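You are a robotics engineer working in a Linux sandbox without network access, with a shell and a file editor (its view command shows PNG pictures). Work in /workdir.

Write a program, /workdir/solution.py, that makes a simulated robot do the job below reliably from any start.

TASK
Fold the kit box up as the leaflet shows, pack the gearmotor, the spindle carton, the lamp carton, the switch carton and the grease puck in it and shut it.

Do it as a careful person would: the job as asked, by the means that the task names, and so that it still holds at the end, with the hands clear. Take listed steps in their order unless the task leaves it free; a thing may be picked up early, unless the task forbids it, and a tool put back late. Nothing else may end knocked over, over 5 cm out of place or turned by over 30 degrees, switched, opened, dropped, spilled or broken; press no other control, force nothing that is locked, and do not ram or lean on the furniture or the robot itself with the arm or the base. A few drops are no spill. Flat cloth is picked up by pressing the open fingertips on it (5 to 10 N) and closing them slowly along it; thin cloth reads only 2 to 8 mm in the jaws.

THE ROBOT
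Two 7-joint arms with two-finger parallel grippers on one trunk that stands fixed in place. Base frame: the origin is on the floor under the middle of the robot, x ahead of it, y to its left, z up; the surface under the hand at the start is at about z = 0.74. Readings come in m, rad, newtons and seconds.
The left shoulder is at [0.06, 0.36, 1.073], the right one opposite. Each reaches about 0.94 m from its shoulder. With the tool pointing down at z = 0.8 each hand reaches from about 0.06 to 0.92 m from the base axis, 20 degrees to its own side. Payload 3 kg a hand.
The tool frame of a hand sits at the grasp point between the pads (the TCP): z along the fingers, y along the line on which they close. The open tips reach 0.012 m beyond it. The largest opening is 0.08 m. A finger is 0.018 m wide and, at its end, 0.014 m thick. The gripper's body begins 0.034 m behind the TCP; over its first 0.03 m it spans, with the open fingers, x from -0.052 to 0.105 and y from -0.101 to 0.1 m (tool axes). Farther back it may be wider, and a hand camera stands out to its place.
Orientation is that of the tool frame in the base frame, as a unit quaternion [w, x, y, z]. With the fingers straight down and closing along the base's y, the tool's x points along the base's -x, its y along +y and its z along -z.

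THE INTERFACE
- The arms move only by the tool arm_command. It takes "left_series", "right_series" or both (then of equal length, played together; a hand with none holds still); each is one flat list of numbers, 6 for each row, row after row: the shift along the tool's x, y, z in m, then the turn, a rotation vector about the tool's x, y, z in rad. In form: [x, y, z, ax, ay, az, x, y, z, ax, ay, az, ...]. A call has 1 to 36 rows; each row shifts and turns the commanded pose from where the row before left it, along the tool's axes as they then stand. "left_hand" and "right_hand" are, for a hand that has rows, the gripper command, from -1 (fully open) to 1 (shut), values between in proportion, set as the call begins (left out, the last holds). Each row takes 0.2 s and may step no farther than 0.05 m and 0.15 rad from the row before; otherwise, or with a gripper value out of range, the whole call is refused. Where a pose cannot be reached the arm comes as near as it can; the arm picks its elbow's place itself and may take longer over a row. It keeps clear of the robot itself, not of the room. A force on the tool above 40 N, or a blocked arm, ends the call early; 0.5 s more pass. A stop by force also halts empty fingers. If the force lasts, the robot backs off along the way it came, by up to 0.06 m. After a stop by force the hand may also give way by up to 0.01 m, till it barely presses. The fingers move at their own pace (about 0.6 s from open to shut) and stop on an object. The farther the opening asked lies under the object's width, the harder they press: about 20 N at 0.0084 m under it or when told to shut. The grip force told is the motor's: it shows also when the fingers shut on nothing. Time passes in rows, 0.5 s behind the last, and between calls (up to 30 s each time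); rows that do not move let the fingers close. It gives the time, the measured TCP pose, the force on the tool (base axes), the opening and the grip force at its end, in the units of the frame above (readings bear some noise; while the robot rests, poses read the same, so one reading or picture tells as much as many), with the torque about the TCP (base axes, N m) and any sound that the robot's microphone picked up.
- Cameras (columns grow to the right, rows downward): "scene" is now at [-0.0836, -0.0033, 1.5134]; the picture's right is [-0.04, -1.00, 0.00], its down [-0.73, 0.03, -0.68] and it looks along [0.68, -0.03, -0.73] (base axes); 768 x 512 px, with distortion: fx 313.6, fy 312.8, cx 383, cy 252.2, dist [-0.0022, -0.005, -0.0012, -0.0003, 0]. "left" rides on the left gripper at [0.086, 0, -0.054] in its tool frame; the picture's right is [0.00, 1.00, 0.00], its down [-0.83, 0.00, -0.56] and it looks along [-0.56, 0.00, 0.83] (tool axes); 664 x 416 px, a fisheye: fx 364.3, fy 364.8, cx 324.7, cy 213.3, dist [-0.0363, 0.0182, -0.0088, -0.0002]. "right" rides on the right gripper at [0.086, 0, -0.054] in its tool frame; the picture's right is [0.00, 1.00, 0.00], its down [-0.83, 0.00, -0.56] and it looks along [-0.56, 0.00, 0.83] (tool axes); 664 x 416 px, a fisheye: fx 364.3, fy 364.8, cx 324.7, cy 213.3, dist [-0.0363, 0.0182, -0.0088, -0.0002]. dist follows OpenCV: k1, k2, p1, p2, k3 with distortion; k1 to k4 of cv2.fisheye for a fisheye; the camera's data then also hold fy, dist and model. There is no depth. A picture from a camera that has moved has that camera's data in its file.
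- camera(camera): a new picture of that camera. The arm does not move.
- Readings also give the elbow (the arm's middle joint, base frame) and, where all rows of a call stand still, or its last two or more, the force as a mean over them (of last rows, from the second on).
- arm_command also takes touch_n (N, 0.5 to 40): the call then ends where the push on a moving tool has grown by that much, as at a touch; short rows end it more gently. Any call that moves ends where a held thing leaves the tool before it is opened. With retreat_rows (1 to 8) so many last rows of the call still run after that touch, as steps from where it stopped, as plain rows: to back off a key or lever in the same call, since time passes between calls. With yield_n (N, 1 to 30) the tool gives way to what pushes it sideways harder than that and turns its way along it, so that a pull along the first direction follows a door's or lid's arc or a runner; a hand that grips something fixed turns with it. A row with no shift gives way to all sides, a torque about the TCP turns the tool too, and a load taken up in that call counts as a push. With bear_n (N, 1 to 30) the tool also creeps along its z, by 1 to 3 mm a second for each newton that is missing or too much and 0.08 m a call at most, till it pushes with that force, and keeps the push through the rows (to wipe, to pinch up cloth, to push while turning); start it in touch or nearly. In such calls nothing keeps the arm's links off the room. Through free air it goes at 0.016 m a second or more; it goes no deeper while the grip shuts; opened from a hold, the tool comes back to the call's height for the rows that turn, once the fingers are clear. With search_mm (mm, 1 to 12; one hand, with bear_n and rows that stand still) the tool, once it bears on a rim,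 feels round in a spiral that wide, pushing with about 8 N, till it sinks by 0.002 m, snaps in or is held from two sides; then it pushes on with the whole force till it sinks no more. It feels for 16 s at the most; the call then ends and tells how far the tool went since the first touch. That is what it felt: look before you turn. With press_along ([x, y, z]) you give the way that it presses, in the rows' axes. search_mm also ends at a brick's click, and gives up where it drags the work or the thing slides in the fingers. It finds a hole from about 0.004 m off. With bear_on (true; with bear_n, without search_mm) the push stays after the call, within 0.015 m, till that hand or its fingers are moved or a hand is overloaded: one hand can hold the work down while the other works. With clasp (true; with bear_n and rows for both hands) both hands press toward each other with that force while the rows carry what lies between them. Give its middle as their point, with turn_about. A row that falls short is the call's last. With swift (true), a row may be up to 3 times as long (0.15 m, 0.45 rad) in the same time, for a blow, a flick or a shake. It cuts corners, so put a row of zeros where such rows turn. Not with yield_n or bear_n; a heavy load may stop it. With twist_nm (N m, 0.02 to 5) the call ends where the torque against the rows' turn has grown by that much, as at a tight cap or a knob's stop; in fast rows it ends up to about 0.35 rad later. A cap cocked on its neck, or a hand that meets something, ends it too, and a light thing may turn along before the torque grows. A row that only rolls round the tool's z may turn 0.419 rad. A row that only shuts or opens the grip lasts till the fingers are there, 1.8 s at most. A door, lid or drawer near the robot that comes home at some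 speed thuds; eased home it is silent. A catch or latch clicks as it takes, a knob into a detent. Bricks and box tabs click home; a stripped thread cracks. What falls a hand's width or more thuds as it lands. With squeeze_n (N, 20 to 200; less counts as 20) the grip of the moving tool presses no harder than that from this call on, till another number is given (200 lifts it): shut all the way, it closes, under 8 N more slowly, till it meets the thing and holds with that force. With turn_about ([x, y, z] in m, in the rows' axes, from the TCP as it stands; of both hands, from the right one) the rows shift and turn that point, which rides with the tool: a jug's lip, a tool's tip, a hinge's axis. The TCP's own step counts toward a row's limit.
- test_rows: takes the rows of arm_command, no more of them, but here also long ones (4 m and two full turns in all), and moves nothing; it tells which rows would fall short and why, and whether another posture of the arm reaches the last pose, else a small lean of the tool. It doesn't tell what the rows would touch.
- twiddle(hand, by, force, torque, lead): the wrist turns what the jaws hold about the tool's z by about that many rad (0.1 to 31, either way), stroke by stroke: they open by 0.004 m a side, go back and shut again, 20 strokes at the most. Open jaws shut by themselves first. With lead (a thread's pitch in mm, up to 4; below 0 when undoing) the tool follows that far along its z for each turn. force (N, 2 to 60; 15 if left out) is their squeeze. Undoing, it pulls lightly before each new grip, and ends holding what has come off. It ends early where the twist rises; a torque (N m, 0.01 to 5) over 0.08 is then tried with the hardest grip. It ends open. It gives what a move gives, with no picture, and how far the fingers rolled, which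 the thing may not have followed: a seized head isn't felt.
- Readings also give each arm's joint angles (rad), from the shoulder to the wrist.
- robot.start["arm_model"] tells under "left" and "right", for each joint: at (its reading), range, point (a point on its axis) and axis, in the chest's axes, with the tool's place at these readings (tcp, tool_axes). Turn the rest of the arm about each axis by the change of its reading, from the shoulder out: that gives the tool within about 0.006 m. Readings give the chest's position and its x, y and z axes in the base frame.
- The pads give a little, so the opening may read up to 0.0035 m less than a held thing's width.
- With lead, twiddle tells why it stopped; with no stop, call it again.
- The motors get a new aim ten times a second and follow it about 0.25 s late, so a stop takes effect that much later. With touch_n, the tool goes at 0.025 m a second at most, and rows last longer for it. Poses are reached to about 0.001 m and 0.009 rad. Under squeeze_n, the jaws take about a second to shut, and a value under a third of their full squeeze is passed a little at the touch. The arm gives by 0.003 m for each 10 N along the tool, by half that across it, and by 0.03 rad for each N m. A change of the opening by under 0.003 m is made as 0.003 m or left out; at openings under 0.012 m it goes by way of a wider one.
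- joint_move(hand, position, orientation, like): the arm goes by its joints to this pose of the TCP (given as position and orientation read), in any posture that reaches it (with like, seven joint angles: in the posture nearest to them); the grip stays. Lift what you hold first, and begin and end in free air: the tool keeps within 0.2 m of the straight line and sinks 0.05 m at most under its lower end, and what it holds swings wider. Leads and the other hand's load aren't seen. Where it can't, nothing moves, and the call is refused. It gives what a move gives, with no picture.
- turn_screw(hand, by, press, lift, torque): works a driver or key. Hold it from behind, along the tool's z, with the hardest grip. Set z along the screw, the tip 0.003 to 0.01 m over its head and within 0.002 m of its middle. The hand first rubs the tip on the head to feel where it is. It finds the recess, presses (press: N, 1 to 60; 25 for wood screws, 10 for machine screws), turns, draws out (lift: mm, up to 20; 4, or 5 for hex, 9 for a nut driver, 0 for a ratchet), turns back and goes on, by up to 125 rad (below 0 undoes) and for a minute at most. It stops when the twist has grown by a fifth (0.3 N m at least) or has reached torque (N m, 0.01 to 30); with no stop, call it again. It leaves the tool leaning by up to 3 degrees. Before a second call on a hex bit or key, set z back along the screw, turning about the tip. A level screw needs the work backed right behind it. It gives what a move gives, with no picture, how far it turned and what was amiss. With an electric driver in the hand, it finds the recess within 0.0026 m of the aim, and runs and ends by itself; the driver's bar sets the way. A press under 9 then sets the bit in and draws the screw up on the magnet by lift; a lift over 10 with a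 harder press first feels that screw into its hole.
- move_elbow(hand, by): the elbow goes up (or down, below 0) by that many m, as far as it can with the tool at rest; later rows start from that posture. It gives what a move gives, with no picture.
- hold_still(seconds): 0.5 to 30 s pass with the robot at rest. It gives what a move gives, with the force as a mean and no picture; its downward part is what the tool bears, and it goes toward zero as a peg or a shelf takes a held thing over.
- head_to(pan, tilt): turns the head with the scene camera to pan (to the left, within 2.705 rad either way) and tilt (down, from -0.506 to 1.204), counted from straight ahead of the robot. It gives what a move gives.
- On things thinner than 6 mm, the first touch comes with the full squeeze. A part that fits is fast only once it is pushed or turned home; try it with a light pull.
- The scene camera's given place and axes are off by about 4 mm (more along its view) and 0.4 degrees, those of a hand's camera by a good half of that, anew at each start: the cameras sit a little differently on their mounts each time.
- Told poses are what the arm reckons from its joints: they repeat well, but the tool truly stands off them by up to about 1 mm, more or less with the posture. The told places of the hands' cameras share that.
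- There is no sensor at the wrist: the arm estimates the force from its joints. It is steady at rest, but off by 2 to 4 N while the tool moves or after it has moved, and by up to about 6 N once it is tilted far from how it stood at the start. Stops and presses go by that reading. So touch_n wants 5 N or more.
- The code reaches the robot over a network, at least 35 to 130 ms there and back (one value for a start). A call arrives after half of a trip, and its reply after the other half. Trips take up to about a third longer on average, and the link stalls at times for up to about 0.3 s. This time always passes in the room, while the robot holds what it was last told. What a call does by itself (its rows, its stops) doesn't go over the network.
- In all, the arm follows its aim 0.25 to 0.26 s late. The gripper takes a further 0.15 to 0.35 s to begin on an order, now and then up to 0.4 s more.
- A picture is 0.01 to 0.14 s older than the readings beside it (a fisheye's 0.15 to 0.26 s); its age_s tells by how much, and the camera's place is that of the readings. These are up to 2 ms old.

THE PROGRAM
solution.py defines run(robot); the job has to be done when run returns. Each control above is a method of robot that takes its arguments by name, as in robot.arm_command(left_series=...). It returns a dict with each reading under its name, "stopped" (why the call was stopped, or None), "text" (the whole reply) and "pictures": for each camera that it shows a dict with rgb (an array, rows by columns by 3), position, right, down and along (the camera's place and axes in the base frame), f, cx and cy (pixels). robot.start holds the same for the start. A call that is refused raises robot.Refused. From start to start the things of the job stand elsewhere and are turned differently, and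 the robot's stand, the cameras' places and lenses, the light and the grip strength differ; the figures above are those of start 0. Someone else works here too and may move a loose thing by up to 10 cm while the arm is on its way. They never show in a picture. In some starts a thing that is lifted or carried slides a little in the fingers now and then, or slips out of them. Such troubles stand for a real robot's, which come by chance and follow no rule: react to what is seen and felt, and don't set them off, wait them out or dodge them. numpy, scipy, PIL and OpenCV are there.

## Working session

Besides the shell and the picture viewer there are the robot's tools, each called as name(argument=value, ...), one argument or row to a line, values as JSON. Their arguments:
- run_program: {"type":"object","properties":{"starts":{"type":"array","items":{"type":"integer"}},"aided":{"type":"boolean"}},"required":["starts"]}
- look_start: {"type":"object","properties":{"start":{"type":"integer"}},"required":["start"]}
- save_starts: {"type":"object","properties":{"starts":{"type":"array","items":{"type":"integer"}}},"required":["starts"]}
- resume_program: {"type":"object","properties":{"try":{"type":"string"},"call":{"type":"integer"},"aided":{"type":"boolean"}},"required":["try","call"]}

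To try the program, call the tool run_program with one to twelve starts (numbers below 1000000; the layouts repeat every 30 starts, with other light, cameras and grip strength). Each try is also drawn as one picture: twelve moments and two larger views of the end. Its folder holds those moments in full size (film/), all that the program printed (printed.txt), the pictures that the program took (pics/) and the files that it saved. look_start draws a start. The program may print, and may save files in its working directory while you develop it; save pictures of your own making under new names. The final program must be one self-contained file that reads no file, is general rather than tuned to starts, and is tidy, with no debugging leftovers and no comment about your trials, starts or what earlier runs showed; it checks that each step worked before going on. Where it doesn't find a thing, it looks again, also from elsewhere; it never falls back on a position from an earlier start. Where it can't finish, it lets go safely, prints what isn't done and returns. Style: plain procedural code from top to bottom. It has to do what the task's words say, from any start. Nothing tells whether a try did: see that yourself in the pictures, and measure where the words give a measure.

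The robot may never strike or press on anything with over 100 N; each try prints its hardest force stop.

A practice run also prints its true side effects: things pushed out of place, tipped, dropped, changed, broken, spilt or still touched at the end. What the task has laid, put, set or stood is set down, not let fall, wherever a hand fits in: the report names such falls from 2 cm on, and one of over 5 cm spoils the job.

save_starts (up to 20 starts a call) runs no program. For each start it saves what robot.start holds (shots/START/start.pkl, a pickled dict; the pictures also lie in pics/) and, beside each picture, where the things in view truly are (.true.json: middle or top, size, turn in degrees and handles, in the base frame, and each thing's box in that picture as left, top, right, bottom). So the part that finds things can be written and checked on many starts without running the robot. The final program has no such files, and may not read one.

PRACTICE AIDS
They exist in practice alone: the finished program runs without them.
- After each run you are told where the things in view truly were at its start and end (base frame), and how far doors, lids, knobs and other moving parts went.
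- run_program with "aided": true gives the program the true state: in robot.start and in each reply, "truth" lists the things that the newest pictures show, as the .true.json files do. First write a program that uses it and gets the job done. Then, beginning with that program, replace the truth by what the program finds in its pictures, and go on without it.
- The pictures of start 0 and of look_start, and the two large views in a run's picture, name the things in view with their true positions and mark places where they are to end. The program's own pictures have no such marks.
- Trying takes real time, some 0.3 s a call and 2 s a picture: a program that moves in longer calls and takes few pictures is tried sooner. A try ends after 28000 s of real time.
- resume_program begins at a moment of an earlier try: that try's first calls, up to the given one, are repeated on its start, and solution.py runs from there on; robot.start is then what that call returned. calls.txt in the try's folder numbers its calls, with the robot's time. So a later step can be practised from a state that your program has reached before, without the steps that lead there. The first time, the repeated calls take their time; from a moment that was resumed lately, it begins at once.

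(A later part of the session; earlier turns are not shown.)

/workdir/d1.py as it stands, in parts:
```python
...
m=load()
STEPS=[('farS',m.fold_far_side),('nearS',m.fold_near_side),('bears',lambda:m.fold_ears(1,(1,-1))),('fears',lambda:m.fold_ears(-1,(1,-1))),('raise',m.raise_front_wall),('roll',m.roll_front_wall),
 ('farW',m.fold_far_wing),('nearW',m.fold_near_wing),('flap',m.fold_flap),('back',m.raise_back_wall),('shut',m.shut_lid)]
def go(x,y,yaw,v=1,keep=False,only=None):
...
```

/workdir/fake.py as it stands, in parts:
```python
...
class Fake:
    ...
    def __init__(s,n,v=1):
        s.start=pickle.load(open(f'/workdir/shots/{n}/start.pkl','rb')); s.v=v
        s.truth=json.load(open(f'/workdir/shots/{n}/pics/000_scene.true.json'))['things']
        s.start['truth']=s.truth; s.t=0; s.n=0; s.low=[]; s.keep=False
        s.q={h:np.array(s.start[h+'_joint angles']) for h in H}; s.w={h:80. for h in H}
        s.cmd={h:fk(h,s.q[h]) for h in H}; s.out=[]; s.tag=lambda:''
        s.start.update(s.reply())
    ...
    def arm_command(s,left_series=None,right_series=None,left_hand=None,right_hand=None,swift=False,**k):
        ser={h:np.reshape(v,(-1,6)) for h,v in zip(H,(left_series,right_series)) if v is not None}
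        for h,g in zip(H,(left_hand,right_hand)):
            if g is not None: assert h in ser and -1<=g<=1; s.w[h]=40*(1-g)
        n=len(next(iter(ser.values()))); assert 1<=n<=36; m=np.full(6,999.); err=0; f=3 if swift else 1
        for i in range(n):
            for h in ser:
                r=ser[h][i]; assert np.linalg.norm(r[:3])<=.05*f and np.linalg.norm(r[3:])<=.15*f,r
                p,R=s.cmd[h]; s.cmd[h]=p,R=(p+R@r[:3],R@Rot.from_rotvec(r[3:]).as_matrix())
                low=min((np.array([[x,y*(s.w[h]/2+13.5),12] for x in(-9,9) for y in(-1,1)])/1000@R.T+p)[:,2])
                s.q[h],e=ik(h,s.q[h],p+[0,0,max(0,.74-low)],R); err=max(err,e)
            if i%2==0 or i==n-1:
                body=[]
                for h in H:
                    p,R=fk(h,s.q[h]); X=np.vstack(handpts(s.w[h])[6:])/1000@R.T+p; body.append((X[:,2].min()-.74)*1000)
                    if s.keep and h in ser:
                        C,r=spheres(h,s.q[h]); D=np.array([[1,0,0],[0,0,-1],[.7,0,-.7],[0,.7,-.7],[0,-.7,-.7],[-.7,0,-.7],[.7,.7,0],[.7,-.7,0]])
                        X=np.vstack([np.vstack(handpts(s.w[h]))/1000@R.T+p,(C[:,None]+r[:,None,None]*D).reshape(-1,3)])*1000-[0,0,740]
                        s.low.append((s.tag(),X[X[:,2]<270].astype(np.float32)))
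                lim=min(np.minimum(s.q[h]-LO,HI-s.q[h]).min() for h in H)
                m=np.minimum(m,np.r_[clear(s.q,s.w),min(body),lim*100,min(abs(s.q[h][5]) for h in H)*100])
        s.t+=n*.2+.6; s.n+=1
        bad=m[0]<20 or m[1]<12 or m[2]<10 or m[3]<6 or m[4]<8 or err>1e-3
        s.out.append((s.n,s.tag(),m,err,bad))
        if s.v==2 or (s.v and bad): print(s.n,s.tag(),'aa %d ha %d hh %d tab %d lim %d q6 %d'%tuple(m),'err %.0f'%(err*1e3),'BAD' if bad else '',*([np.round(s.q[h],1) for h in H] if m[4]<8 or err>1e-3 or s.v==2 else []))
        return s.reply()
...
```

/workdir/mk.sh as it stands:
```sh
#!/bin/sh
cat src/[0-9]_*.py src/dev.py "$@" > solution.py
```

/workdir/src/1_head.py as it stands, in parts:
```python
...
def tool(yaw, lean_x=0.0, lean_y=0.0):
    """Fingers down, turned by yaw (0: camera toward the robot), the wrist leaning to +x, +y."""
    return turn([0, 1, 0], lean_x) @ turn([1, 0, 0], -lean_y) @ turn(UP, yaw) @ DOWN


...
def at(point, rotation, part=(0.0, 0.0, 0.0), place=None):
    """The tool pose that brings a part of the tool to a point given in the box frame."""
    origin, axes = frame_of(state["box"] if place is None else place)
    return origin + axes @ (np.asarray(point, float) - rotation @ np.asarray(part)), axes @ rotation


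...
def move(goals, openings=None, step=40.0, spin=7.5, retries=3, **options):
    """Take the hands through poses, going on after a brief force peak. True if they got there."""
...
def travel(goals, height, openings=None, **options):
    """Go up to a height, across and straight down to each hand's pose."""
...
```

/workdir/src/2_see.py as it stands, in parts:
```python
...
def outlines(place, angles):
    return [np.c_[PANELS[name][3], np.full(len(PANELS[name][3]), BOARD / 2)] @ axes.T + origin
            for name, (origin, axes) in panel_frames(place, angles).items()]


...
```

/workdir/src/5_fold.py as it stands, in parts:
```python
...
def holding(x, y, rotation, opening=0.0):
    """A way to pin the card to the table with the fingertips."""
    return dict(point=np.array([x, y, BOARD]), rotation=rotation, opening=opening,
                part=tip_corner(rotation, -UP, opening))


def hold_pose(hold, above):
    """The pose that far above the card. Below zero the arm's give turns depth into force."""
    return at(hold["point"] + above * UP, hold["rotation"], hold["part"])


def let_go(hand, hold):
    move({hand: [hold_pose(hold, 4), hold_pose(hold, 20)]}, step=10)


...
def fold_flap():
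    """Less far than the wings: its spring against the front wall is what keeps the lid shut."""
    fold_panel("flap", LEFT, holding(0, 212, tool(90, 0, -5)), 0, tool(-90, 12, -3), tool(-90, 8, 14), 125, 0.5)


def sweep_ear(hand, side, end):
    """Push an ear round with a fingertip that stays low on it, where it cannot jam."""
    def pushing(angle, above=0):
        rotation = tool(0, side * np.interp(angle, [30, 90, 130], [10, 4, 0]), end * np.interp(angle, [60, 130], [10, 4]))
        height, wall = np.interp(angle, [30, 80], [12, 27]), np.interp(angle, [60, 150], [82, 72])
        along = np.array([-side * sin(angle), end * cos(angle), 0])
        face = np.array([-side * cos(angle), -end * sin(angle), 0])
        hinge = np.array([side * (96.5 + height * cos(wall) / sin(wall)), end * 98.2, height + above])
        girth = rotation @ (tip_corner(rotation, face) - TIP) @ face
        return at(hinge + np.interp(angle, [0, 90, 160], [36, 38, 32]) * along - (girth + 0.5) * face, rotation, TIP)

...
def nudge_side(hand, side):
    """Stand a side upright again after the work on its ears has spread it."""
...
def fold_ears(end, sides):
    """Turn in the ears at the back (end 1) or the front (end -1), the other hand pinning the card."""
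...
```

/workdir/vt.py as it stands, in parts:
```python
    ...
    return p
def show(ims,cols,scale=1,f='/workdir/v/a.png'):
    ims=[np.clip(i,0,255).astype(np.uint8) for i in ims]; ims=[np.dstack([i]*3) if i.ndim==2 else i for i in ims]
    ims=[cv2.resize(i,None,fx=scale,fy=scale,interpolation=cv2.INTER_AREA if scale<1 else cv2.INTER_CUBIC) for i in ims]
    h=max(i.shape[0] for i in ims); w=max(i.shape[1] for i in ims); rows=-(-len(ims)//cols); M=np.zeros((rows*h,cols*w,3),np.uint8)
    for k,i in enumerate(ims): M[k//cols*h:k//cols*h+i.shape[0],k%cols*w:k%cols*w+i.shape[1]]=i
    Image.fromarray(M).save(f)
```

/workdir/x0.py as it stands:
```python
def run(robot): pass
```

```bash
cd /workdir; python3 - <<'E'
import re
s=open('fake.py').read()
s=s.replace("s.t=0; s.n=0; s.low=[]","s.t=0; s.n=0; s.Q=[]; s.low=[]")
s=s.replace("            if i%2==0 or i==n-1:\n","            s.Q.append([s.q[h].copy() for h in H])\n            if i%2==0 or i==n-1:\n")
open('fake.py','w').write(s)
E
cat > d2.py <<'E'
import sys; from d1 import *
steps=sys.argv[3:] or [n for n,_ in STEPS]
for n in steps:
  for y in eval(sys.argv[2]):
    for x in eval(sys.argv[1]):
        res,R=go(x,y,0,0,False,[n]); c,e,_=res[n]; Q=np.array(R.Q)
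        print(f'{n:6s} {x} {y:4d} aa%3d ha%3d hh%3d lim%3d '%tuple(c[[0,1,2,4]]),' | '.join('q3 %4.1f %4.1f q5 %4.1f %4.1f q6 %5.2f'%(Q[:,h,2].min(),Q[:,h,2].max(),Q[:,h,4].min(),Q[:,h,4].max(),Q[:,h,5].min()) for h in (0,1)),' ERR%d'%e if e>1 else '')
E
python3 d2.py 450,540,630 -110,
python3 - <<'E'
import json,numpy as np
np.set_printoptions(precision=2,suppress=True)
for l in open('/workdir/runs/038_start4/joints.txt'):
    n,tag,ql,qr,*_=json.loads(l)
    if 30<n<72: print(n,tag[:22],np.array(ql),np.array(qr))
E
```

```text
farS   450 -110 aa 39 ha 45 hh 15 lim 30  q3 -0.3  0.3 q5 -0.8  0.1 q6 -0.04 | q3 -0.1  0.1 q5 -0.0  0.7 q6  0.30 
farS   540 -110 aa 35 ha 45 hh 15 lim 56  q3 -0.4  0.2 q5 -0.2  0.1 q6  0.01 | q3 -0.1  0.1 q5 -0.0  0.5 q6  0.48 
farS   630 -110 aa 32 ha 45 hh 15 lim 47  q3 -0.4  0.2 q5 -0.0  0.3 q6  0.14 | q3 -0.1  0.1 q5 -0.0  0.4 q6  0.69 
nearS  450 -110 aa 41 ha 66 hh 25 lim 30  q3 -1.2  0.4 q5 -0.8  0.4 q6 -0.16 | q3 -0.3  0.1 q5 -0.0  0.7 q6  0.66 
nearS  540 -110 aa 29 ha 61 hh 25 lim 48  q3 -0.8  0.2 q5 -0.0  0.3 q6 -0.09 | q3 -0.1  0.2 q5 -0.0  0.4 q6  0.73 
nearS  630 -110 aa 25 ha 59 hh 25 lim 61  q3 -0.5  0.2 q5 -0.0  0.5 q6  0.04 | q3 -0.1  0.4 q5 -0.0  0.2 q6  0.83 
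bears  450 -110 aa 86 ha 55 hh 33 lim 28  q3 -0.3  0.6 q5 -0.4  0.3 q6 -0.23 | q3 -0.2  0.1 q5 -0.1  0.0 q6  0.09 
bears  540 -110 aa 56 ha 44 hh 33 lim 46  q3 -0.3  0.2 q5 -0.0  0.2 q6 -0.11 | q3 -0.3  0.1 q5 -0.0  0.1 q6  0.26 
bears  630 -110 aa 24 ha 62 hh 53 lim  0  q3 -0.3  0.2 q5 -0.0  0.7 q6  0.70 | q3 -0.2  0.1 q5 -0.0  0.2 q6  0.43  ERR346
fears  450 -110 aa 50 ha 83 hh 36 lim  0  q3 -0.3  0.2 q5 -0.2  0.0 q6  0.28 | q3 -0.1  1.8 q5 -0.0  2.9 q6 -0.58  ERR198
fears  540 -110 aa 50 ha 63 hh 41 lim 21  q3 -0.3  0.2 q5 -0.0  0.0 q6  0.41 | q3 -0.9  0.6 q5 -0.3  2.2 q6 -0.12 
fears  630 -110 aa 33 ha 37 hh 41 lim 40  q3 -0.3  0.2 q5 -0.0  0.3 q6  0.60 | q3 -0.5  0.4 q5 -0.0  0.8 q6 -0.10 
raise  450 -110 aa 64 ha 66 hh 28 lim  9  q3 -0.3  0.2 q5 -0.1  0.2 q6  0.29 | q3 -0.2  2.2 q5 -0.8  0.1 q6 -0.48 
raise  540 -110 aa 47 ha 68 hh 28 lim 28  q3 -0.3  0.2 q5 -0.0  0.2 q6  0.45 | q3 -0.2  2.0 q5 -0.3  0.0 q6 -0.29 
raise  630 -110 aa 30 ha 69 hh 28 lim 46  q3 -0.2  0.2 q5 -0.0  0.4 q6  0.67 | q3 -0.2  0.9 q5 -0.2  0.3 q6 -0.11 
roll   450 -110 aa 89 ha 90 hh 54 lim 31  q3 -0.3  0.2 q5 -0.2  0.0 q6  0.27 | q3 -0.9  0.1 q5 -0.5  1.0 q6  0.16 
roll   540 -110 aa 62 ha 95 hh 54 lim 60  q3 -0.3  0.2 q5 -0.0  0.0 q6  0.41 | q3 -0.6  0.1 q5 -0.1  0.8 q6  0.31 
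roll   630 -110 aa 33 ha 92 hh 54 lim 91  q3 -0.3  0.2 q5 -0.0  0.3 q6  0.59 | q3 -0.4  0.1 q5 -0.0  0.6 q6  0.47 
farW   450 -110 aa 50 ha 52 hh 11 lim 27  q3 -0.3  0.2 q5 -0.1  0.7 q6  0.27 | q3 -0.5  0.2 q5 -0.6  0.2 q6 -0.05 
farW   540 -110 aa 46 ha 52 hh 11 lim 53  q3 -0.3  0.2 q5 -0.0  0.6 q6  0.45 | q3 -0.5  0.1 q5 -0.1  0.2 q6  0.01 
farW   630 -110 aa 46 ha 52 hh 11 lim 59  q3 -0.2  0.2 q5 -0.0  0.6 q6  0.69 | q3 -0.2  0.1 q5 -0.0  0.2 q6  0.14 
nearW  450 -110 aa 36 ha 59 hh 23 lim 29  q3 -0.3  0.2 q5 -0.1  0.7 q6  0.65 | q3 -1.0  0.3 q5 -0.6  0.4 q6 -0.18 
nearW  540 -110 aa 26 ha 56 hh 23 lim 48  q3 -0.3  0.2 q5 -0.0  0.4 q6  0.72 | q3 -0.5  0.2 q5 -0.0  0.3 q6 -0.10 
nearW  630 -110 aa 24 ha 55 hh 23 lim 58  q3 -0.2  0.2 q5 -0.0  0.3 q6  0.83 | q3 -0.2  0.1 q5 -0.0  0.3 q6  0.02 
flap   450 -110 aa  1 ha 37 hh 17 lim 35  q3 -0.3  0.5 q5 -0.1  0.6 q6  0.29 | q3 -0.1  0.2 q5 -0.1  0.1 q6  0.39 
flap   540 -110 aa 13 ha 37 hh 17 lim 64  q3 -0.3  0.3 q5 -0.0  0.4 q6  0.44 | q3 -0.1  0.2 q5 -0.0  0.1 q6  0.53 
flap   630 -110 aa  7 ha 37 hh 17 lim 71  q3 -0.2  0.2 q5 -0.0  0.4 q6  0.62 | q3 -0.1  0.2 q5 -0.1  0.0 q6  0.72 
back   450 -110 aa113 ha 78 hh 93 lim 32  q3 -0.4  0.2 q5 -0.4  1.9 q6  0.30 | q3 -0.1  0.1 q5 -0.3  0.0 q6  0.22 
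back   540 -110 aa 87 ha 78 hh 93 lim 60  q3 -0.4  0.2 q5 -0.4  1.8 q6  0.40 | q3 -0.1  0.1 q5 -0.2  0.0 q6  0.36 
back   630 -110 aa 64 ha 78 hh 93 lim 92  q3 -0.6  0.2 q5 -0.2  1.7 q6  0.57 | q3 -0.1  0.1 q5 -0.2  0.0 q6  0.52 
shut   450 -110 aa 10 ha 35 hh 54 lim 29  q3 -0.3  0.5 q5 -0.1  1.9 q6  0.14 | q3 -0.6  0.1 q5 -0.3  1.4 q6  0.28 
shut   540 -110 aa 28 ha 49 hh 54 lim 58  q3 -0.3  0.3 q5 -0.0  1.7 q6  0.29 | q3 -0.4  0.1 q5 -0.0  1.0 q6  0.38 
shut   630 -110 aa 40 ha 59 hh 54 lim 76  q3 -0.4  0.2 q5 -0.0  1.7 q6  0.54 | q3 -0.2  0.2 q5 -0.0  0.6 q6  0.48 
32 to hold [ 0.43  0.45  0.08  2.11 -0.06  0.58  0.57] [ 0.14  0.53  0.03  2.29 -0.05  0.32  0.21]
33 hold [ 0.43  0.45  0.08  2.11 -0.06  0.58  0.57] [ 0.15  0.55  0.03  2.28 -0.05  0.31  0.21]
34 to ear [0.33 1.04 0.18 1.25 0.1  0.94 0.4 ] [ 0.14  0.55  0.03  2.28 -0.05  0.31  0.21]
35 sweep [0.31 0.86 0.19 1.6  0.12 0.74 0.39] [ 0.15  0.55  0.03  2.28 -0.05  0.31  0.21]
37 sweep [ 0.52  0.89  0.08  1.51 -0.01  0.7   0.59] [ 0.14  0.55  0.03  2.28 -0.05  0.31  0.21]
39 off [0.34 0.71 0.18 1.7  0.1  0.75 0.43] [ 0.15  0.55  0.03  2.28 -0.05  0.3   0.21]
41 to ear [ 0.75  0.52  0.01  2.44 -0.04 -0.07  0.8 ] [ 0.14  0.55  0.03  2.28 -0.05  0.31  0.21]
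42 sweep [ 0.55  0.54  0.1   2.35 -0.07  0.03  0.7 ] [ 0.15  0.55  0.03  2.28 -0.05  0.31  0.21]
44 sweep [ 0.62  0.59  0.13  2.1  -0.05  0.4   0.8 ] [ 0.15  0.55  0.03  2.28 -0.05  0.31  0.21]
46 off [ 0.48  0.41  0.17  2.32 -0.02  0.24  0.67] [ 0.15  0.55  0.03  2.28 -0.05  0.31  0.21]
48 let go [ 0.48  0.41  0.17  2.32 -0.02  0.24  0.67] [ 0.14  0.49  0.04  2.3  -0.05  0.35  0.21]
50 to hold [ 0.44  0.67  0.11  2.   -0.15  0.49  0.67] [ 0.07  0.31  0.04  2.34 -0.02  0.48  0.11]
51 hold [ 0.44  0.68  0.1   2.   -0.15  0.47  0.67] [ 0.07  0.31  0.04  2.34 -0.02  0.48  0.11]
52 to ear [ 0.44  0.68  0.1   1.99 -0.15  0.47  0.67] [0.04 0.85 0.13 1.59 0.13 0.85 0.05]
53 sweep [ 0.44  0.68  0.1   1.99 -0.15  0.47  0.67] [0.01 0.71 0.14 1.85 0.15 0.71 0.01]
55 sweep [ 0.44  0.68  0.1   1.99 -0.15  0.47  0.67] [0.21 0.67 0.07 1.93 0.05 0.53 0.21]
57 off [ 0.44  0.68  0.1   1.99 -0.15  0.47  0.67] [0.02 0.55 0.15 1.98 0.15 0.71 0.03]
59 to side [ 0.44  0.68  0.1   1.99 -0.15  0.47  0.67] [ 0.24  0.75  0.04  1.72 -0.04  0.67  0.28]
60 nudge [ 0.44  0.68  0.1   1.99 -0.15  0.47  0.67] [ 0.24  0.67  0.04  1.77 -0.04  0.7   0.28]
62 to ear [ 0.44  0.68  0.1   1.99 -0.15  0.47  0.67] [-0.26  0.47  0.6   2.75  0.55 -0.26 -0.31]
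63 sweep [ 0.44  0.68  0.1   1.99 -0.15  0.47  0.67] [-0.14  0.44  0.44  2.61  0.65 -0.07 -0.44]
65 sweep [ 0.44  0.68  0.1   1.99 -0.15  0.47  0.67] [ 0.47  0.38 -0.04  2.51  0.36  0.23  0.05]
67 off [ 0.44  0.68  0.1   1.99 -0.15  0.47  0.67] [ 0.14  0.23  0.16  2.61  0.51  0.18 -0.23]
69 to side [ 0.44  0.68  0.1   1.99 -0.15  0.47  0.67] [ 0.52  0.28 -0.07  2.64  0.11  0.21  0.33]
70 nudge [ 0.44  0.68  0.1   1.99 -0.15  0.47  0.67] [ 0.53  0.18 -0.1   2.64  0.07  0.31  0.36]
```

```bash
cd /workdir; python3 d2.py 450,580 -60,-10,40 farS nearS bears fears raise farW nearW flap shut
```

```text
farS   450  -60 aa 31 ha 45 hh 15 lim 23  q3 -0.5  0.3 q5 -1.1  0.2 q6 -0.15 | q3 -0.1  0.2 q5 -0.0  0.6 q6  0.30 
farS   580  -60 aa 29 ha 45 hh 15 lim 55  q3 -0.4  0.2 q5 -0.1  0.1 q6 -0.03 | q3 -0.0  0.1 q5 -0.0  0.4 q6  0.58 
farS   450  -10 aa 27 ha 45 hh 15 lim 18  q3 -0.8  0.4 q5 -1.3  0.3 q6 -0.38 | q3 -0.0  0.2 q5 -0.0  0.5 q6  0.31 
farS   580  -10 aa 26 ha 45 hh 15 lim 47  q3 -0.5  0.2 q5 -0.1  0.2 q6 -0.10 | q3 -0.0  0.1 q5 -0.0  0.4 q6  0.60 
farS   450   40 aa 26 ha 45 hh 15 lim 13  q3 -1.2  0.4 q5 -0.9  0.5 q6 -0.38 | q3  0.0  0.2 q5  0.0  0.4 q6  0.34 
farS   580   40 aa 26 ha 45 hh 15 lim 41  q3 -0.6  0.2 q5 -0.1  0.2 q6 -0.16 | q3 -0.0  0.2 q5 -0.0  0.3 q6  0.64 
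nearS  450  -60 aa 33 ha 62 hh 25 lim 23  q3 -1.3  0.5 q5 -1.1  0.5 q6 -0.26 | q3 -0.2  0.1 q5 -0.0  0.6 q6  0.64 
nearS  580  -60 aa 25 ha 59 hh 25 lim 45  q3 -0.7  0.2 q5 -0.0  0.4 q6 -0.13 | q3 -0.0  0.4 q5 -0.0  0.3 q6  0.77 
nearS  450  -10 aa 27 ha 60 hh 25 lim  0  q3 -2.4  0.5 q5 -0.2  1.2 q6 -0.39 | q3 -0.1  0.1 q5 -0.0  0.5 q6  0.62  ERR8
nearS  580  -10 aa 26 ha 59 hh 25 lim 37  q3 -0.8  0.3 q5 -0.1  0.4 q6 -0.20 | q3 -0.0  0.4 q5 -0.0  0.2 q6  0.76 
nearS  450   40 aa 25 ha 60 hh 25 lim  0  q3 -2.4  0.7 q5 -0.3  1.3 q6 -0.58 | q3  0.0  0.2 q5  0.0  0.4 q6  0.62  ERR8
nearS  580   40 aa 30 ha 58 hh 25 lim 29  q3 -0.9  0.3 q5 -0.1  0.5 q6 -0.28 | q3  0.0  0.5 q5 -0.1  0.2 q6  0.76 
bears  450  -60 aa105 ha 68 hh 33 lim 16  q3 -0.4  0.8 q5 -0.2  0.5 q6 -0.31 | q3 -0.1  0.1 q5 -0.1  0.0 q6  0.12 
bears  580  -60 aa 57 ha 49 hh 33 lim 46  q3 -0.3  0.2 q5 -0.0  0.3 q6 -0.11 | q3 -0.2  0.1 q5 -0.0  0.1 q6  0.36 
bears  450  -10 aa112 ha 80 hh 33 lim  6  q3 -0.5  0.6 q5 -0.2  0.4 q6 -0.41 | q3 -0.1  0.2 q5 -0.1  0.0 q6  0.16 
bears  580  -10 aa 66 ha 57 hh 33 lim 37  q3 -0.4  0.2 q5 -0.1  0.4 q6 -0.16 | q3 -0.1  0.1 q5 -0.0  0.1 q6  0.38 
bears  450   40 aa 78 ha 91 hh 33 lim  0  q3 -0.6  1.4 q5 -0.3  1.3 q6 -0.58 | q3  0.0  0.2 q5 -0.1  0.0 q6  0.21  ERR6
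bears  580   40 aa 63 ha 65 hh 33 lim 31  q3 -0.4  0.4 q5 -0.1  0.5 q6 -0.20 | q3 -0.1  0.2 q5 -0.0  0.1 q6  0.42 
fears  450  -60 aa 44 ha 77 hh 37 lim  0  q3 -0.4  0.3 q5 -0.2  0.1 q6  0.23 | q3 -0.1  1.5 q5 -0.0  2.9 q6 -0.58  ERR176
fears  580  -60 aa 62 ha 48 hh 41 lim 30  q3 -0.3  0.2 q5 -0.0  0.1 q6  0.43 | q3 -0.5  0.5 q5 -0.1  0.7 q6 -0.21 
fears  450  -10 aa 96 ha 83 hh 41 lim  1  q3 -0.5  0.4 q5 -0.3  0.1 q6  0.18 | q3 -0.4  0.7 q5 -0.2  0.4 q6 -0.44 
fears  580  -10 aa 76 ha 41 hh 41 lim 35  q3 -0.4  0.2 q5 -0.1  0.1 q6  0.39 | q3 -0.3  0.3 q5 -0.0  0.4 q6 -0.18 
fears  450   40 aa 81 ha 73 hh 41 lim 11  q3 -0.6  0.4 q5 -0.4  0.1 q6  0.14 | q3 -0.2  0.6 q5 -0.4  0.2 q6 -0.34 
fears  580   40 aa 73 ha 33 hh 41 lim 42  q3 -0.4  0.2 q5 -0.1  0.0 q6  0.36 | q3 -0.1  0.2 q5 -0.0  0.2 q6 -0.13 
raise  450  -60 aa 72 ha 73 hh 28 lim 13  q3 -0.4  0.3 q5 -0.2  0.2 q6  0.22 | q3 -0.3  2.1 q5 -0.9  0.1 q6 -0.44 
raise  580  -60 aa 46 ha 75 hh 28 lim 38  q3 -0.3  0.2 q5 -0.0  0.3 q6  0.47 | q3 -0.3  1.5 q5 -0.3  0.2 q6 -0.19 
raise  450  -10 aa 76 ha 75 hh 28 lim 20  q3 -0.5  0.3 q5 -0.2  0.2 q6  0.17 | q3 -0.5  2.0 q5 -0.9  0.1 q6 -0.38 
raise  580  -10 aa 49 ha 75 hh 28 lim 42  q3 -0.4  0.2 q5 -0.1  0.3 q6  0.41 | q3 -0.3  1.5 q5 -0.3  0.1 q6 -0.15 
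raise  450   40 aa 73 ha 75 hh 28 lim 27  q3 -0.6  0.4 q5 -0.3  0.3 q6  0.12 | q3 -0.6  2.0 q5 -0.9  0.1 q6 -0.30 
raise  580   40 aa 47 ha 75 hh 28 lim 48  q3 -0.4  0.2 q5 -0.1  0.3 q6  0.37 | q3 -0.4  1.3 q5 -0.4  0.1 q6 -0.09 
farW   450  -60 aa 52 ha 52 hh 11 lim 35  q3 -0.4  0.2 q5 -0.2  0.7 q6  0.28 | q3 -0.4  0.2 q5 -0.5  0.2 q6  0.06 
farW   580  -60 aa 47 ha 52 hh 11 lim 72  q3 -0.3  0.2 q5 -0.0  0.5 q6  0.53 | q3 -0.2  0.1 q5 -0.1  0.1 q6  0.16 
farW   450  -10 aa 53 ha 52 hh 11 lim 33  q3 -0.5  0.2 q5 -0.2  0.7 q6  0.29 | q3 -0.2  0.2 q5 -0.5  0.1 q6  0.17 
farW   580  -10 aa 50 ha 52 hh 11 lim 75  q3 -0.4  0.2 q5 -0.1  0.5 q6  0.54 | q3 -0.1  0.2 q5 -0.1  0.1 q6  0.27 
farW   450   40 aa 53 ha 52 hh 11 lim 33  q3 -0.6  0.2 q5 -0.3  0.7 q6  0.32 | q3 -0.1  0.3 q5 -0.4  0.1 q6  0.28 
farW   580   40 aa 51 ha 52 hh 11 lim 63  q3 -0.4  0.2 q5 -0.1  0.5 q6  0.56 | q3 -0.1  0.2 q5 -0.1  0.1 q6  0.40 
nearW  450  -60 aa 41 ha 59 hh 23 lim 23  q3 -0.4  0.2 q5 -0.2  0.7 q6  0.66 | q3 -0.7  0.3 q5 -0.3  0.3 q6 -0.08 
nearW  580  -60 aa 26 ha 56 hh 23 lim 51  q3 -0.3  0.2 q5 -0.0  0.3 q6  0.77 | q3 -0.2  0.2 q5 -0.0  0.2 q6  0.04 
nearW  450  -10 aa 45 ha 59 hh 23 lim 16  q3 -0.5  0.2 q5 -0.2  0.6 q6  0.67 | q3 -0.5  0.3 q5 -0.2  0.2 q6  0.02 
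nearW  580  -10 aa 28 ha 57 hh 23 lim 44  q3 -0.4  0.2 q5 -0.1  0.3 q6  0.78 | q3 -0.1  0.2 q5 -0.0  0.2 q6  0.14 
nearW  450   40 aa 47 ha 59 hh 23 lim 11  q3 -0.6  0.2 q5 -0.3  0.6 q6  0.68 | q3 -0.3  0.3 q5 -0.1  0.2 q6  0.13 
nearW  580   40 aa 31 ha 58 hh 23 lim 39  q3 -0.4  0.2 q5 -0.1  0.3 q6  0.79 | q3 -0.1  0.2 q5 -0.0  0.2 q6  0.25 
flap   450  -60 aa -7 ha 37 hh 17 lim 34  q3 -0.4  0.5 q5 -0.2  0.5 q6  0.31 | q3 -0.1  0.2 q5 -0.1  0.1 q6  0.47 
flap   580  -60 aa  7 ha 37 hh 17 lim 72  q3 -0.3  0.2 q5 -0.0  0.3 q6  0.53 | q3 -0.0  0.2 q5 -0.1  0.0 q6  0.70 
flap   450  -10 aa-14 ha 37 hh 17 lim 33  q3 -0.5  0.4 q5 -0.2  0.5 q6  0.34 | q3 -0.0  0.2 q5 -0.1  0.1 q6  0.57 
flap   580  -10 aa  0 ha 37 hh 17 lim 58  q3 -0.4  0.2 q5 -0.1  0.3 q6  0.55 | q3 -0.0  0.2 q5 -0.1  0.0 q6  0.73 
flap   450   40 aa-21 ha 37 hh 17 lim 33  q3 -0.6  0.4 q5 -0.3  0.4 q6  0.38 | q3  0.0  0.3 q5 -0.2  0.0 q6  0.62 
flap   580   40 aa -7 ha 37 hh 17 lim 31  q3 -0.4  0.2 q5 -0.1  0.2 q6  0.59 | q3  0.0  0.2 q5 -0.1  0.0 q6  0.77 
shut   450  -60 aa 30 ha 55 hh 54 lim 32  q3 -0.4  0.5 q5 -0.2  1.8 q6  0.17 | q3 -0.5  0.1 q5 -0.2  1.4 q6  0.28 
shut   580  -60 aa 44 ha 68 hh 54 lim 74  q3 -0.3  0.3 q5 -0.0  1.6 q6  0.38 | q3 -0.2  0.2 q5 -0.0  0.8 q6  0.39 
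shut   450  -10 aa 56 ha 66 hh 54 lim 33  q3 -0.5  0.5 q5 -0.2  1.7 q6  0.20 | q3 -0.4  0.1 q5 -0.1  1.4 q6  0.28 
shut   580  -10 aa 58 ha 82 hh 54 lim 74  q3 -0.4  0.3 q5 -0.1  1.5 q6  0.39 | q3 -0.2  0.2 q5 -0.0  0.7 q6  0.35 
shut   450   40 aa 78 ha 69 hh 54 lim 33  q3 -0.6  0.5 q5 -0.3  1.5 q6  0.26 | q3 -0.3  0.2 q5 -0.1  1.3 q6  0.25 
shut   580   40 aa 75 ha 85 hh 54 lim 75  q3 -0.4  0.3 q5 -0.1  1.4 q6  0.42 | q3 -0.1  0.3 q5 -0.0  0.6 q6  0.32 
```

```bash
cd /workdir; cat > d3.py <<'E'
import sys; import d1; from d1 import *
from scipy.optimize import minimize
def trial(hx,hy,yaw,lx,ly,op=80):
    def f():
        hold=m.holding(hx,hy,m.tool(yaw,lx,ly),op)
        m.travel({'right':m.hold_pose(hold,6),'left':m.at([-130,-100,100],m.tool(0,-8,0))},90,{'right':op})
        m.move({'right':m.hold_pose(hold,-9)},step=4)
        m.sweep_ear('left',-1,-1); m.nudge_side('left',-1); m.let_go('right',hold)
    d1.STEPS[:]=[('t',f)]
    out=[]
    for x in (450,600):
        res,R=go(x,-110,0,0); c,e,_=res['t']; Q=np.array(R.Q)
        out.append('aa%3d ha%3d hh%3d tab%3d lim%3d q6 %.2f %.2f e%d'%(*c[:5],Q[:,0,5].min(),Q[:,1,5].min(),e))
    print(hx,hy,yaw,lx,ly,' | '.join(out),flush=True)
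for a in [(60,-180,180,10,0),(60,-180,180,20,0),(70,-160,180,20,0),(45,-185,90,0,-20),(45,-185,90,0,-35),(55,0,180,17,0),(55,-150,135,15,-15),(70,-150,180,30,0)]: trial(*a)
E
python3 d3.py; python3 d1.py 560 -110 0 2 flap | cut -c1-170 | head -30
```

```text
60 -180 180 10 0 aa-17 ha 18 hh 37 tab 36 lim 35 q6 0.45 0.46 e0 | aa-52 ha 13 hh 37 tab 36 lim 56 q6 0.56 0.74 e0
60 -180 180 20 0 aa 19 ha 50 hh 46 tab 17 lim 35 q6 0.45 0.72 e0 | aa-23 ha 45 hh 46 tab 17 lim 56 q6 0.56 0.83 e0
70 -160 180 20 0 aa 22 ha 57 hh 48 tab 17 lim 35 q6 0.45 0.74 e0 | aa-16 ha 53 hh 48 tab 17 lim 56 q6 0.56 0.83 e0
45 -185 90 0 -20 aa -7 ha 13 hh-20 tab 17 lim 34 q6 0.45 0.44 e0 | aa-25 ha  2 hh-20 tab 17 lim 56 q6 0.56 0.51 e0
45 -185 90 0 -35 aa 25 ha 35 hh-19 tab-12 lim 34 q6 0.45 0.62 e0 | aa 15 ha 11 hh-19 tab-12 lim 56 q6 0.56 0.69 e0
55 0 180 17 0 aa-19 ha 46 hh 50 tab 23 lim 35 q6 0.45 0.70 e0 | aa-30 ha 45 hh 50 tab 23 lim 56 q6 0.56 0.83 e0
55 -150 135 15 -15 aa  0 ha 27 hh -5 tab 15 lim 34 q6 0.45 0.61 e0 | aa-30 ha 21 hh -5 tab 15 lim 56 q6 0.56 0.78 e0
70 -150 180 30 0 aa 38 ha 92 hh 57 tab -2 lim 35 q6 0.45 0.77 e0 | aa-20 ha 88 hh 57 tab -2 lim 56 q6 0.56 0.83 e0
3 fold_panel:585 aa 24 ha 83 hh 72 tab 34 lim 70 q6 58 err 0  [ 0.4  0.5 -0.2  2.2  0.2  0.6 -1.5] [ 0.6  0.8  0.1  1.7 -0.1  0.6 -0.8]
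4 fold_panel:586 aa 24 ha 83 hh 72 tab 26 lim 81 q6 57 err 0  [ 0.4  0.6 -0.2  2.2  0.2  0.6 -1.5] [ 0.6  0.9  0.1  1.7 -0.1  0.6 -0.8]
5 fold_panel:588 aa 18 ha 74 hh 62 tab 26 lim 82 q6 57 err 0 BAD [ 0.4  0.6 -0.2  2.2  0.2  0.6 -1.5] [ 0.6  0.9  0.1  1.7 -0.1  0.6 -0.8]
6 fold_panel:590 aa 14 ha 67 hh 56 tab 26 lim 82 q6 57 err 0 BAD [ 0.4  0.6 -0.2  2.2  0.2  0.6 -1.5] [ 0.6  0.9  0.1  1.7 -0.1  0.6 -0.8]
7 fold_panel:602 aa 9 ha 54 hh 44 tab 26 lim 82 q6 57 err 0 BAD [ 0.4  0.5 -0.2  2.2  0.2  0.7 -1.5] [ 0.6  0.9  0.1  1.7 -0.1  0.6 -0.8]
8 fold_panel:605 aa 11 ha 59 hh 47 tab 27 lim 76 q6 51 err 0 BAD [ 0.1  0.5  0.   2.3  0.5  0.5 -1.9] [ 0.6  0.9  0.1  1.7 -0.1  0.6 -0.8]
9 fold_panel:617 aa 2 ha 37 hh 17 tab 27 lim 76 q6 51 err 0 BAD [ 0.2  0.5  0.   2.3  0.5  0.5 -1.8] [ 0.6  0.9  0.1  1.7 -0.1  0.6 -0.8]
11 fold_panel:623 aa 8 ha 43 hh 25 tab 44 lim 74 q6 53 err 0 BAD [ 0.1  0.4  0.   2.3  0.5  0.6 -1.8] [ 0.6  0.9  0.1  1.7 -0.1  0.6 -0.8]
12 let_go:555 aa 41 ha 86 hh 69 tab 44 lim 74 q6 56 err 0  [ 0.1  0.4  0.   2.3  0.5  0.6 -1.8] [ 0.6  0.8  0.1  1.7 -0.   0.6 -0.8]
13 go:11 aa 45 ha 92 hh 68 tab 98 lim 70 q6 63 err 0  [ 0.2  0.   0.   2.3 -0.   0.8 -1.3] [ 0.2  0.  -0.1  2.3  0.   0.8 -1.4]
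14 go:11 aa 287 ha 369 hh 999 tab 268 lim 70 q6 80 err 0  [ 0.2  0.   0.   2.3 -0.   0.8 -1.3] [ 0.2  0.  -0.1  2.3  0.   0.8 -1.4]
flap aa ha hh tab lim q6 [ 2 37 17 26 71 51] err 0 far 81 at y=373 z=26 low x -546..98 y -296..516
calls 14 time 32
```

```bash
cd /workdir; python3 - <<'E'
s=open('src/5_fold.py').read()
s=s.replace("rotation = tool(0, side * np.interp(angle, [30, 90, 130], [10, 4, 0]), end * np.interp(angle, [60, 130], [10, 4]))","rotation = tool(0, side * np.interp(angle, [30, 90, 130], [9, 4, 0]), end * np.interp(angle, [45, 90], [4, 0]))")
s=s.replace("np.interp(angle, [30, 80], [12, 27])","np.interp(angle, [15, 55], [12, 27])")
s=s.replace("holding(0, 212, tool(90, 0, -5)), 0, tool(-90, 12, -3), tool(-90, 8, 14)","holding(0, 200, tool(90, 0, -8)), 0, tool(-90, 12, -3), tool(-90, 8, 16)")
open('src/5_fold.py','w').write(s)
s=open('d1.py').read()
s=s.replace("('raise',","('fears2',lambda:m.fold_ears(-1,(-1,1))),('bears2',lambda:m.fold_ears(1,(-1,1))),('raise',")
open('d1.py','w').write(s)
E
./mk.sh x0.py; python3 d2.py 450,480,520,560,610 -110,-80 fears fears2; python3 d2.py 450,520,610 -110, bears bears2 flap
```

```text
fears  450 -110 aa 88 ha 91 hh 37 lim  0  q3 -0.3  0.2 q5 -0.2  0.0 q6  0.28 | q3 -1.1  0.3 q5 -0.7  0.5 q6 -0.43  ERR90
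fears  480 -110 aa 83 ha 80 hh 37 lim  0  q3 -0.3  0.2 q5 -0.1  0.0 q6  0.32 | q3 -0.2  0.3 q5 -0.2  0.2 q6 -0.35  ERR27
fears  520 -110 aa 65 ha 68 hh 37 lim  7  q3 -0.3  0.2 q5 -0.0  0.0 q6  0.38 | q3 -1.1  0.4 q5 -0.4  0.5 q6 -0.28 
fears  560 -110 aa 47 ha 43 hh 37 lim 18  q3 -0.4  0.2 q5 -0.0  0.3 q6  0.46 | q3 -0.7  0.2 q5 -0.2  0.4 q6 -0.19 
fears  610 -110 aa 42 ha 38 hh 37 lim 33  q3 -0.3  0.2 q5 -0.0  0.3 q6  0.56 | q3 -0.5  0.1 q5 -0.0  0.4 q6 -0.09 
fears  450  -80 aa 95 ha 90 hh 37 lim  0  q3 -0.4  0.3 q5 -0.2  0.0 q6  0.25 | q3 -0.1  2.3 q5 -2.0  0.1 q6 -0.03  ERR3
fears  480  -80 aa 89 ha 78 hh 37 lim  0  q3 -0.3  0.2 q5 -0.1  0.0 q6  0.29 | q3 -0.2  2.3 q5 -2.0  0.1 q6 -0.07  ERR1
fears  520  -80 aa 83 ha 65 hh 37 lim 10  q3 -0.3  0.2 q5 -0.1  0.0 q6  0.35 | q3 -0.4  0.1 q5 -0.1  0.2 q6 -0.24 
fears  560  -80 aa 76 ha 55 hh 37 lim 21  q3 -0.3  0.2 q5 -0.0  0.0 q6  0.42 | q3 -0.5  0.1 q5 -0.1  0.2 q6 -0.17 
fears  610  -80 aa 48 ha 32 hh 37 lim 36  q3 -0.4  0.2 q5 -0.0  0.3 q6  0.53 | q3 -0.4  0.1 q5 -0.0  0.3 q6 -0.07 
fears2 450 -110 aa 96 ha 90 hh 37 lim  0  q3 -0.3  0.2 q5 -0.2  0.0 q6  0.28 | q3 -0.6  0.8 q5 -0.8  0.5 q6 -0.44  ERR72
fears2 480 -110 aa 94 ha 78 hh 37 lim  0  q3 -0.3  0.2 q5 -0.1  0.0 q6  0.32 | q3 -0.3  0.6 q5 -0.5  0.3 q6 -0.36  ERR22
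fears2 520 -110 aa 56 ha 66 hh 37 lim  7  q3 -0.3  0.2 q5 -0.0  0.0 q6  0.38 | q3 -0.5  0.3 q5 -0.1  0.5 q6 -0.28 
fears2 560 -110 aa 49 ha 40 hh 37 lim 18  q3 -0.4  0.2 q5 -0.0  0.3 q6  0.46 | q3 -0.3  0.2 q5 -0.0  0.4 q6 -0.19 
fears2 610 -110 aa 43 ha 35 hh 37 lim 33  q3 -0.3  0.2 q5 -0.0  0.3 q6  0.56 | q3 -0.2  0.1 q5 -0.0  0.4 q6 -0.09 
fears2 450  -80 aa 43 ha 77 hh 37 lim  0  q3 -0.4  0.3 q5 -0.2  0.0 q6  0.25 | q3 -1.1  0.6 q5 -0.6  0.8 q6 -0.42  ERR54
fears2 480  -80 aa 43 ha 73 hh 37 lim  0  q3 -0.3  0.2 q5 -0.1  0.0 q6  0.29 | q3 -0.1  2.9 q5 -0.8  1.1 q6 -0.33  ERR111
fears2 520  -80 aa 89 ha 62 hh 37 lim 10  q3 -0.3  0.2 q5 -0.1  0.0 q6  0.35 | q3 -0.1  0.1 q5 -0.1  0.1 q6 -0.24 
fears2 560  -80 aa 75 ha 52 hh 37 lim 21  q3 -0.3  0.2 q5 -0.0  0.0 q6  0.42 | q3 -0.2  0.1 q5 -0.0  0.2 q6 -0.17 
fears2 610  -80 aa 48 ha 29 hh 37 lim 36  q3 -0.4  0.2 q5 -0.0  0.3 q6  0.53 | q3 -0.2  0.1 q5 -0.0  0.3 q6 -0.07 
bears  450 -110 aa 73 ha 55 hh 29 lim 28  q3 -0.3  0.4 q5 -0.7  0.1 q6 -0.04 | q3 -0.2  0.1 q5 -0.1  0.0 q6  0.09 
bears  520 -110 aa 56 ha 46 hh 29 lim 47  q3 -0.3  0.2 q5 -0.2  0.1 q6  0.01 | q3 -0.3  0.1 q5 -0.0  0.1 q6  0.22 
bears  610 -110 aa 29 ha 43 hh 29 lim 44  q3 -0.4  0.2 q5 -0.0  0.3 q6  0.13 | q3 -0.2  0.1 q5 -0.0  0.2 q6  0.39 
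bears2 450 -110 aa 73 ha 55 hh 29 lim 28  q3 -0.3  0.5 q5 -0.8  0.1 q6 -0.02 | q3 -0.2  0.1 q5 -0.1  0.0 q6  0.09 
bears2 520 -110 aa 57 ha 46 hh 29 lim 47  q3 -0.3  0.2 q5 -0.3  0.0 q6  0.01 | q3 -0.3  0.1 q5 -0.0  0.1 q6  0.22 
bears2 610 -110 aa 30 ha 43 hh 29 lim 45  q3 -0.3  0.2 q5 -0.0  0.3 q6  0.13 | q3 -0.2  0.1 q5 -0.0  0.2 q6  0.39 
flap   450 -110 aa 24 ha 57 hh 35 lim 35  q3 -0.3  0.5 q5 -0.1  0.6 q6  0.30 | q3 -0.1  0.2 q5 -0.1  0.1 q6  0.31 
flap   520 -110 aa 32 ha 57 hh 35 lim 57  q3 -0.3  0.4 q5 -0.0  0.4 q6  0.41 | q3 -0.1  0.2 q5 -0.0  0.1 q6  0.42 
flap   610 -110 aa 19 ha 57 hh 35 lim 79  q3 -0.2  0.2 q5 -0.0  0.5 q6  0.59 | q3 -0.1  0.2 q5 -0.0  0.1 q6  0.60 
```

```bash
cd /workdir; python3 d2.py 640, -110,-70 farS nearS bears fears raise farW nearW flap shut | cut -c1-130;  python3 d2.py 440, 50, fears raise roll farW nearW flap back shut| cut -c1-130; python3 d2.py 495, -20,  fears raise roll farW nearW flap back shut| cut -c1-130
cat > d4.py <<'E'
from d1 import *
import cv2
from PIL import Image
res,R=go(560,-110,0,0,True,['farS','nearS','bears','fears','raise','roll','farW','nearW','flap','back','shut'])
ims=[]
for n,(c,e,X) in res.items():
    X=X[X[:,0]>-330]; im=np.full((330,520,3),255,np.uint8); px=lambda P:np.c_[230-P[:,1]/2+40,165-P[:,0]/2].astype(np.int32)
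    for g in range(-400,601,100): cv2.line(im,(270-g//2,0),(270-g//2,330),(220,220,220)); cv2.line(im,(0,165-g//2),(520,165-g//2),(220,220,220))
    for zz,col in ((60,(160,200,255)),(42,(255,120,120))):
        for u in px(X[X[:,2]<zz]): cv2.circle(im,tuple(int(a) for a in u),2,col,-1)
    for o in m.outlines((0,0,0),{}): cv2.polylines(im,[px(o)],True,(0,0,0))
    far=X[:,0]-X[:,2]*np.tan(np.radians(27)); ys=np.arange(-400,500,50); F=[int(far[abs(X[:,1]-y)<26].max(initial=0)) for y in ys]; print(n,F)
    cv2.putText(im,n,(5,20),0,.6,(0,0,0)); ims.append(im)
ims.append(im*0+255); print(ys)
Image.fromarray(np.vstack([np.hstack(ims[i:i+3]) for i in range(0,12,3)])).save('/workdir/v/a.png')
E
python3 d4.py
```

```text
farS   640 -110 aa 32 ha 45 hh 15 lim 37  q3 -0.4  0.2 q5 -0.0  0.3 q6  0.15 | q3 -0.1  0.1 q5 -0.0  0.4 q6  0.71 
farS   640  -70 aa  5 ha  4 hh -2 lim  0  q3 -0.4  0.2 q5 -0.0  0.3 q6  0.09 | q3 -0.1  0.3 q5 -0.0  0.5 q6  0.73  ERR359
nearS  640 -110 aa 25 ha 59 hh 25 lim 62  q3 -0.4  0.2 q5 -0.0  0.5 q6  0.05 | q3 -0.1  0.4 q5 -0.0  0.2 q6  0.84 
nearS  640  -70 aa 25 ha 60 hh 25 lim 57  q3 -0.5  0.2 q5 -0.0  0.6 q6 -0.00 | q3 -0.0  0.4 q5 -0.0  0.1 q6  0.84 
bears  640 -110 aa 39 ha 42 hh 29 lim  9  q3 -0.3  0.2 q5 -0.2  0.3 q6  0.17 | q3 -0.2  0.1 q5 -0.0  0.2 q6  0.45  ERR23
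bears  640  -70 aa 37 ha 46 hh 29 lim 29  q3 -0.3  0.2 q5 -0.0  0.3 q6  0.12 | q3 -0.2  0.1 q5 -0.0  0.2 q6  0.47  ERR2
fears  640 -110 aa 38 ha 37 hh 37 lim 42  q3 -0.3  0.2 q5 -0.0  0.3 q6  0.62 | q3 -0.4  0.1 q5 -0.0  0.4 q6 -0.03 
fears  640  -70 aa 44 ha 29 hh 37 lim 46  q3 -0.4  0.2 q5 -0.0  0.3 q6  0.58 | q3 -0.3  0.1 q5 -0.0  0.3 q6 -0.01 
raise  640 -110 aa 30 ha 69 hh 28 lim 48  q3 -0.2  0.2 q5 -0.0  0.4 q6  0.69 | q3 -0.1  0.9 q5 -0.2  0.2 q6 -0.09 
raise  640  -70 aa 29 ha 74 hh 28 lim 50  q3 -0.3  0.2 q5 -0.0  0.5 q6  0.64 | q3 -0.2  0.9 q5 -0.3  0.2 q6 -0.08 
farW   640 -110 aa 44 ha 52 hh 11 lim 54  q3 -0.2  0.2 q5 -0.0  0.6 q6  0.71 | q3 -0.2  0.1 q5 -0.0  0.2 q6  0.15 
farW   640  -70 aa 38 ha 52 hh 11 lim 57  q3 -0.3  0.2 q5 -0.0  0.7 q6  0.72 | q3 -0.2  0.1 q5 -0.0  0.2 q6  0.23 
nearW  640 -110 aa 24 ha 55 hh 23 lim 59  q3 -0.2  0.2 q5 -0.0  0.3 q6  0.84 | q3 -0.2  0.1 q5 -0.0  0.3 q6  0.04 
nearW  640  -70 aa 25 ha 56 hh 23 lim 52  q3 -0.2  0.2 q5 -0.0  0.3 q6  0.85 | q3 -0.1  0.1 q5 -0.0  0.3 q6  0.10 
flap   640 -110 aa 17 ha 57 hh 35 lim 72  q3 -0.2  0.2 q5 -0.0  0.4 q6  0.64 | q3 -0.1  0.2 q5 -0.0  0.0 q6  0.67 
flap   640  -70 aa 21 ha 57 hh 35 lim 63  q3 -0.3  0.2 q5 -0.0  0.4 q6  0.67 | q3 -0.0  0.2 q5 -0.0  0.0 q6  0.75 
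shut   640 -110 aa 41 ha 60 hh 54 lim 75  q3 -0.4  0.2 q5 -0.0  1.7 q6  0.56 | q3 -0.2  0.2 q5 -0.0  0.6 q6  0.50 
shut   640  -70 aa 48 ha 70 hh 54 lim 82  q3 -0.4  0.2 q5 -0.0  1.7 q6  0.57 | q3 -0.1  0.2 q5 -0.0  0.6 q6  0.47 
fears  440   50 aa 77 ha 70 hh 37 lim 20  q3 -0.6  0.5 q5 -0.4  0.2 q6  0.12 | q3 -0.5  0.8 q5 -1.1  0.3 q6 -0.18 
raise  440   50 aa 73 ha 75 hh 28 lim 28  q3 -0.6  0.4 q5 -0.3  0.3 q6  0.10 | q3 -0.6  2.0 q5 -1.0  0.1 q6 -0.30 
roll   440   50 aa 98 ha112 hh 55 lim 25  q3 -0.6  0.5 q5 -0.4  0.2 q6  0.12 | q3 -0.6  0.2 q5 -0.2  1.1 q6  0.18 
farW   440   50 aa 54 ha 52 hh 11 lim 31  q3 -0.6  0.2 q5 -0.3  0.7 q6  0.31 | q3 -0.1  0.3 q5 -0.4  0.1 q6  0.30 
nearW  440   50 aa 49 ha 59 hh 23 lim  7  q3 -0.6  0.2 q5 -0.3  0.6 q6  0.68 | q3 -0.3  0.3 q5 -0.1  0.2 q6  0.15 
flap   440   50 aa  5 ha 57 hh 35 lim 31  q3 -0.6  0.4 q5 -0.3  0.5 q6  0.36 | q3  0.0  0.3 q5 -0.1  0.1 q6  0.58 
back   440   50 aa122 ha 78 hh 93 lim 24  q3 -0.6  0.2 q5 -0.5  1.6 q6  0.35 | q3  0.0  0.2 q5 -0.3  0.0 q6  0.41 
shut   440   50 aa 78 ha 69 hh 54 lim 31  q3 -0.6  0.5 q5 -0.3  1.5 q6  0.27 | q3 -0.3  0.2 q5 -0.1  1.3 q6  0.23 
fears  495  -20 aa 99 ha 66 hh 37 lim 15  q3 -0.4  0.2 q5 -0.1  0.0 q6  0.25 | q3 -0.3  0.6 q5 -0.6  0.2 q6 -0.22 
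raise  495  -20 aa 65 ha 75 hh 28 lim 26  q3 -0.4  0.2 q5 -0.1  0.2 q6  0.26 | q3 -0.4  2.0 q5 -0.6  0.0 q6 -0.31 
roll   495  -20 aa 86 ha112 hh 54 lim 44  q3 -0.4  0.2 q5 -0.2  0.0 q6  0.25 | q3 -0.6  0.1 q5 -0.1  0.9 q6  0.28 
farW   495  -20 aa 52 ha 52 hh 11 lim 47  q3 -0.4  0.2 q5 -0.1  0.6 q6  0.37 | q3 -0.2  0.2 q5 -0.3  0.1 q6  0.16 
nearW  495  -20 aa 37 ha 59 hh 23 lim 28  q3 -0.4  0.2 q5 -0.1  0.5 q6  0.70 | q3 -0.4  0.3 q5 -0.1  0.2 q6  0.03 
flap   495  -20 aa 18 ha 57 hh 35 lim 47  q3 -0.4  0.4 q5 -0.1  0.4 q6  0.42 | q3 -0.0  0.2 q5 -0.1  0.1 q6  0.53 
back   495  -20 aa122 ha 78 hh 93 lim 43  q3 -0.4  0.2 q5 -0.5  1.7 q6  0.38 | q3 -0.0  0.2 q5 -0.2  0.0 q6  0.39 
shut   495  -20 aa 50 ha 69 hh 54 lim 46  q3 -0.4  0.5 q5 -0.1  1.6 q6  0.25 | q3 -0.4  0.1 q5 -0.1  1.1 q6  0.32 
farS [0, 0, 0, 40, 91, 143, 193, 179, 181, 143, 136, 0, 0, 0, 0, 0, 0, 0]
nearS [0, 0, 0, 7, 38, 68, 87, 153, 152, 60, 57, 0, 0, 0, 0, 0, 0, 0]
bears [0, 0, 0, 0, 8, 25, 8, 69, 133, 134, 162, 163, 138, 135, 0, 0, 0, 0]
fears [0, 0, 0, 135, 138, 163, 162, 137, 133, 110, 8, 25, 25, 0, 0, 0, 0, 0]
raise [0, 9, 16, 93, 93, 88, 0, 0, 25, 26, 6, 0, 0, 0, 0, 0, 0, 0]
roll [0, 4, 1, 20, 13, 9, 25, 20, 0, 0, 8, 25, 25, 0, 0, 0, 0, 0]
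farW [0, 0, 0, 0, 0, 0, 0, 0, 0, 0, 0, 0, 129, 170, 167, 183, 162, 62]
nearW [0, 0, 0, 0, 0, 0, 0, 0, 0, 0, 0, 0, 51, 144, 145, 90, 60, 21]
flap [0, 0, 0, 0, 0, 0, 0, 0, 8, 11, 18, 71, 77, 66, 62, 80, 80, 72]
back [0, 0, 0, 0, 0, 8, 68, 77, 70, 0, 0, 51, 57, 54, 47, 75, 82, 82]
shut [0, 0, 4, 52, 69, 71, 65, 51, 0, 27, 43, 51, 55, 54, 49, 67, 76, 76]
[-400 -350 -300 -250 -200 -150 -100  -50    0   50  100  150  200  250  300  350  400  450]
```

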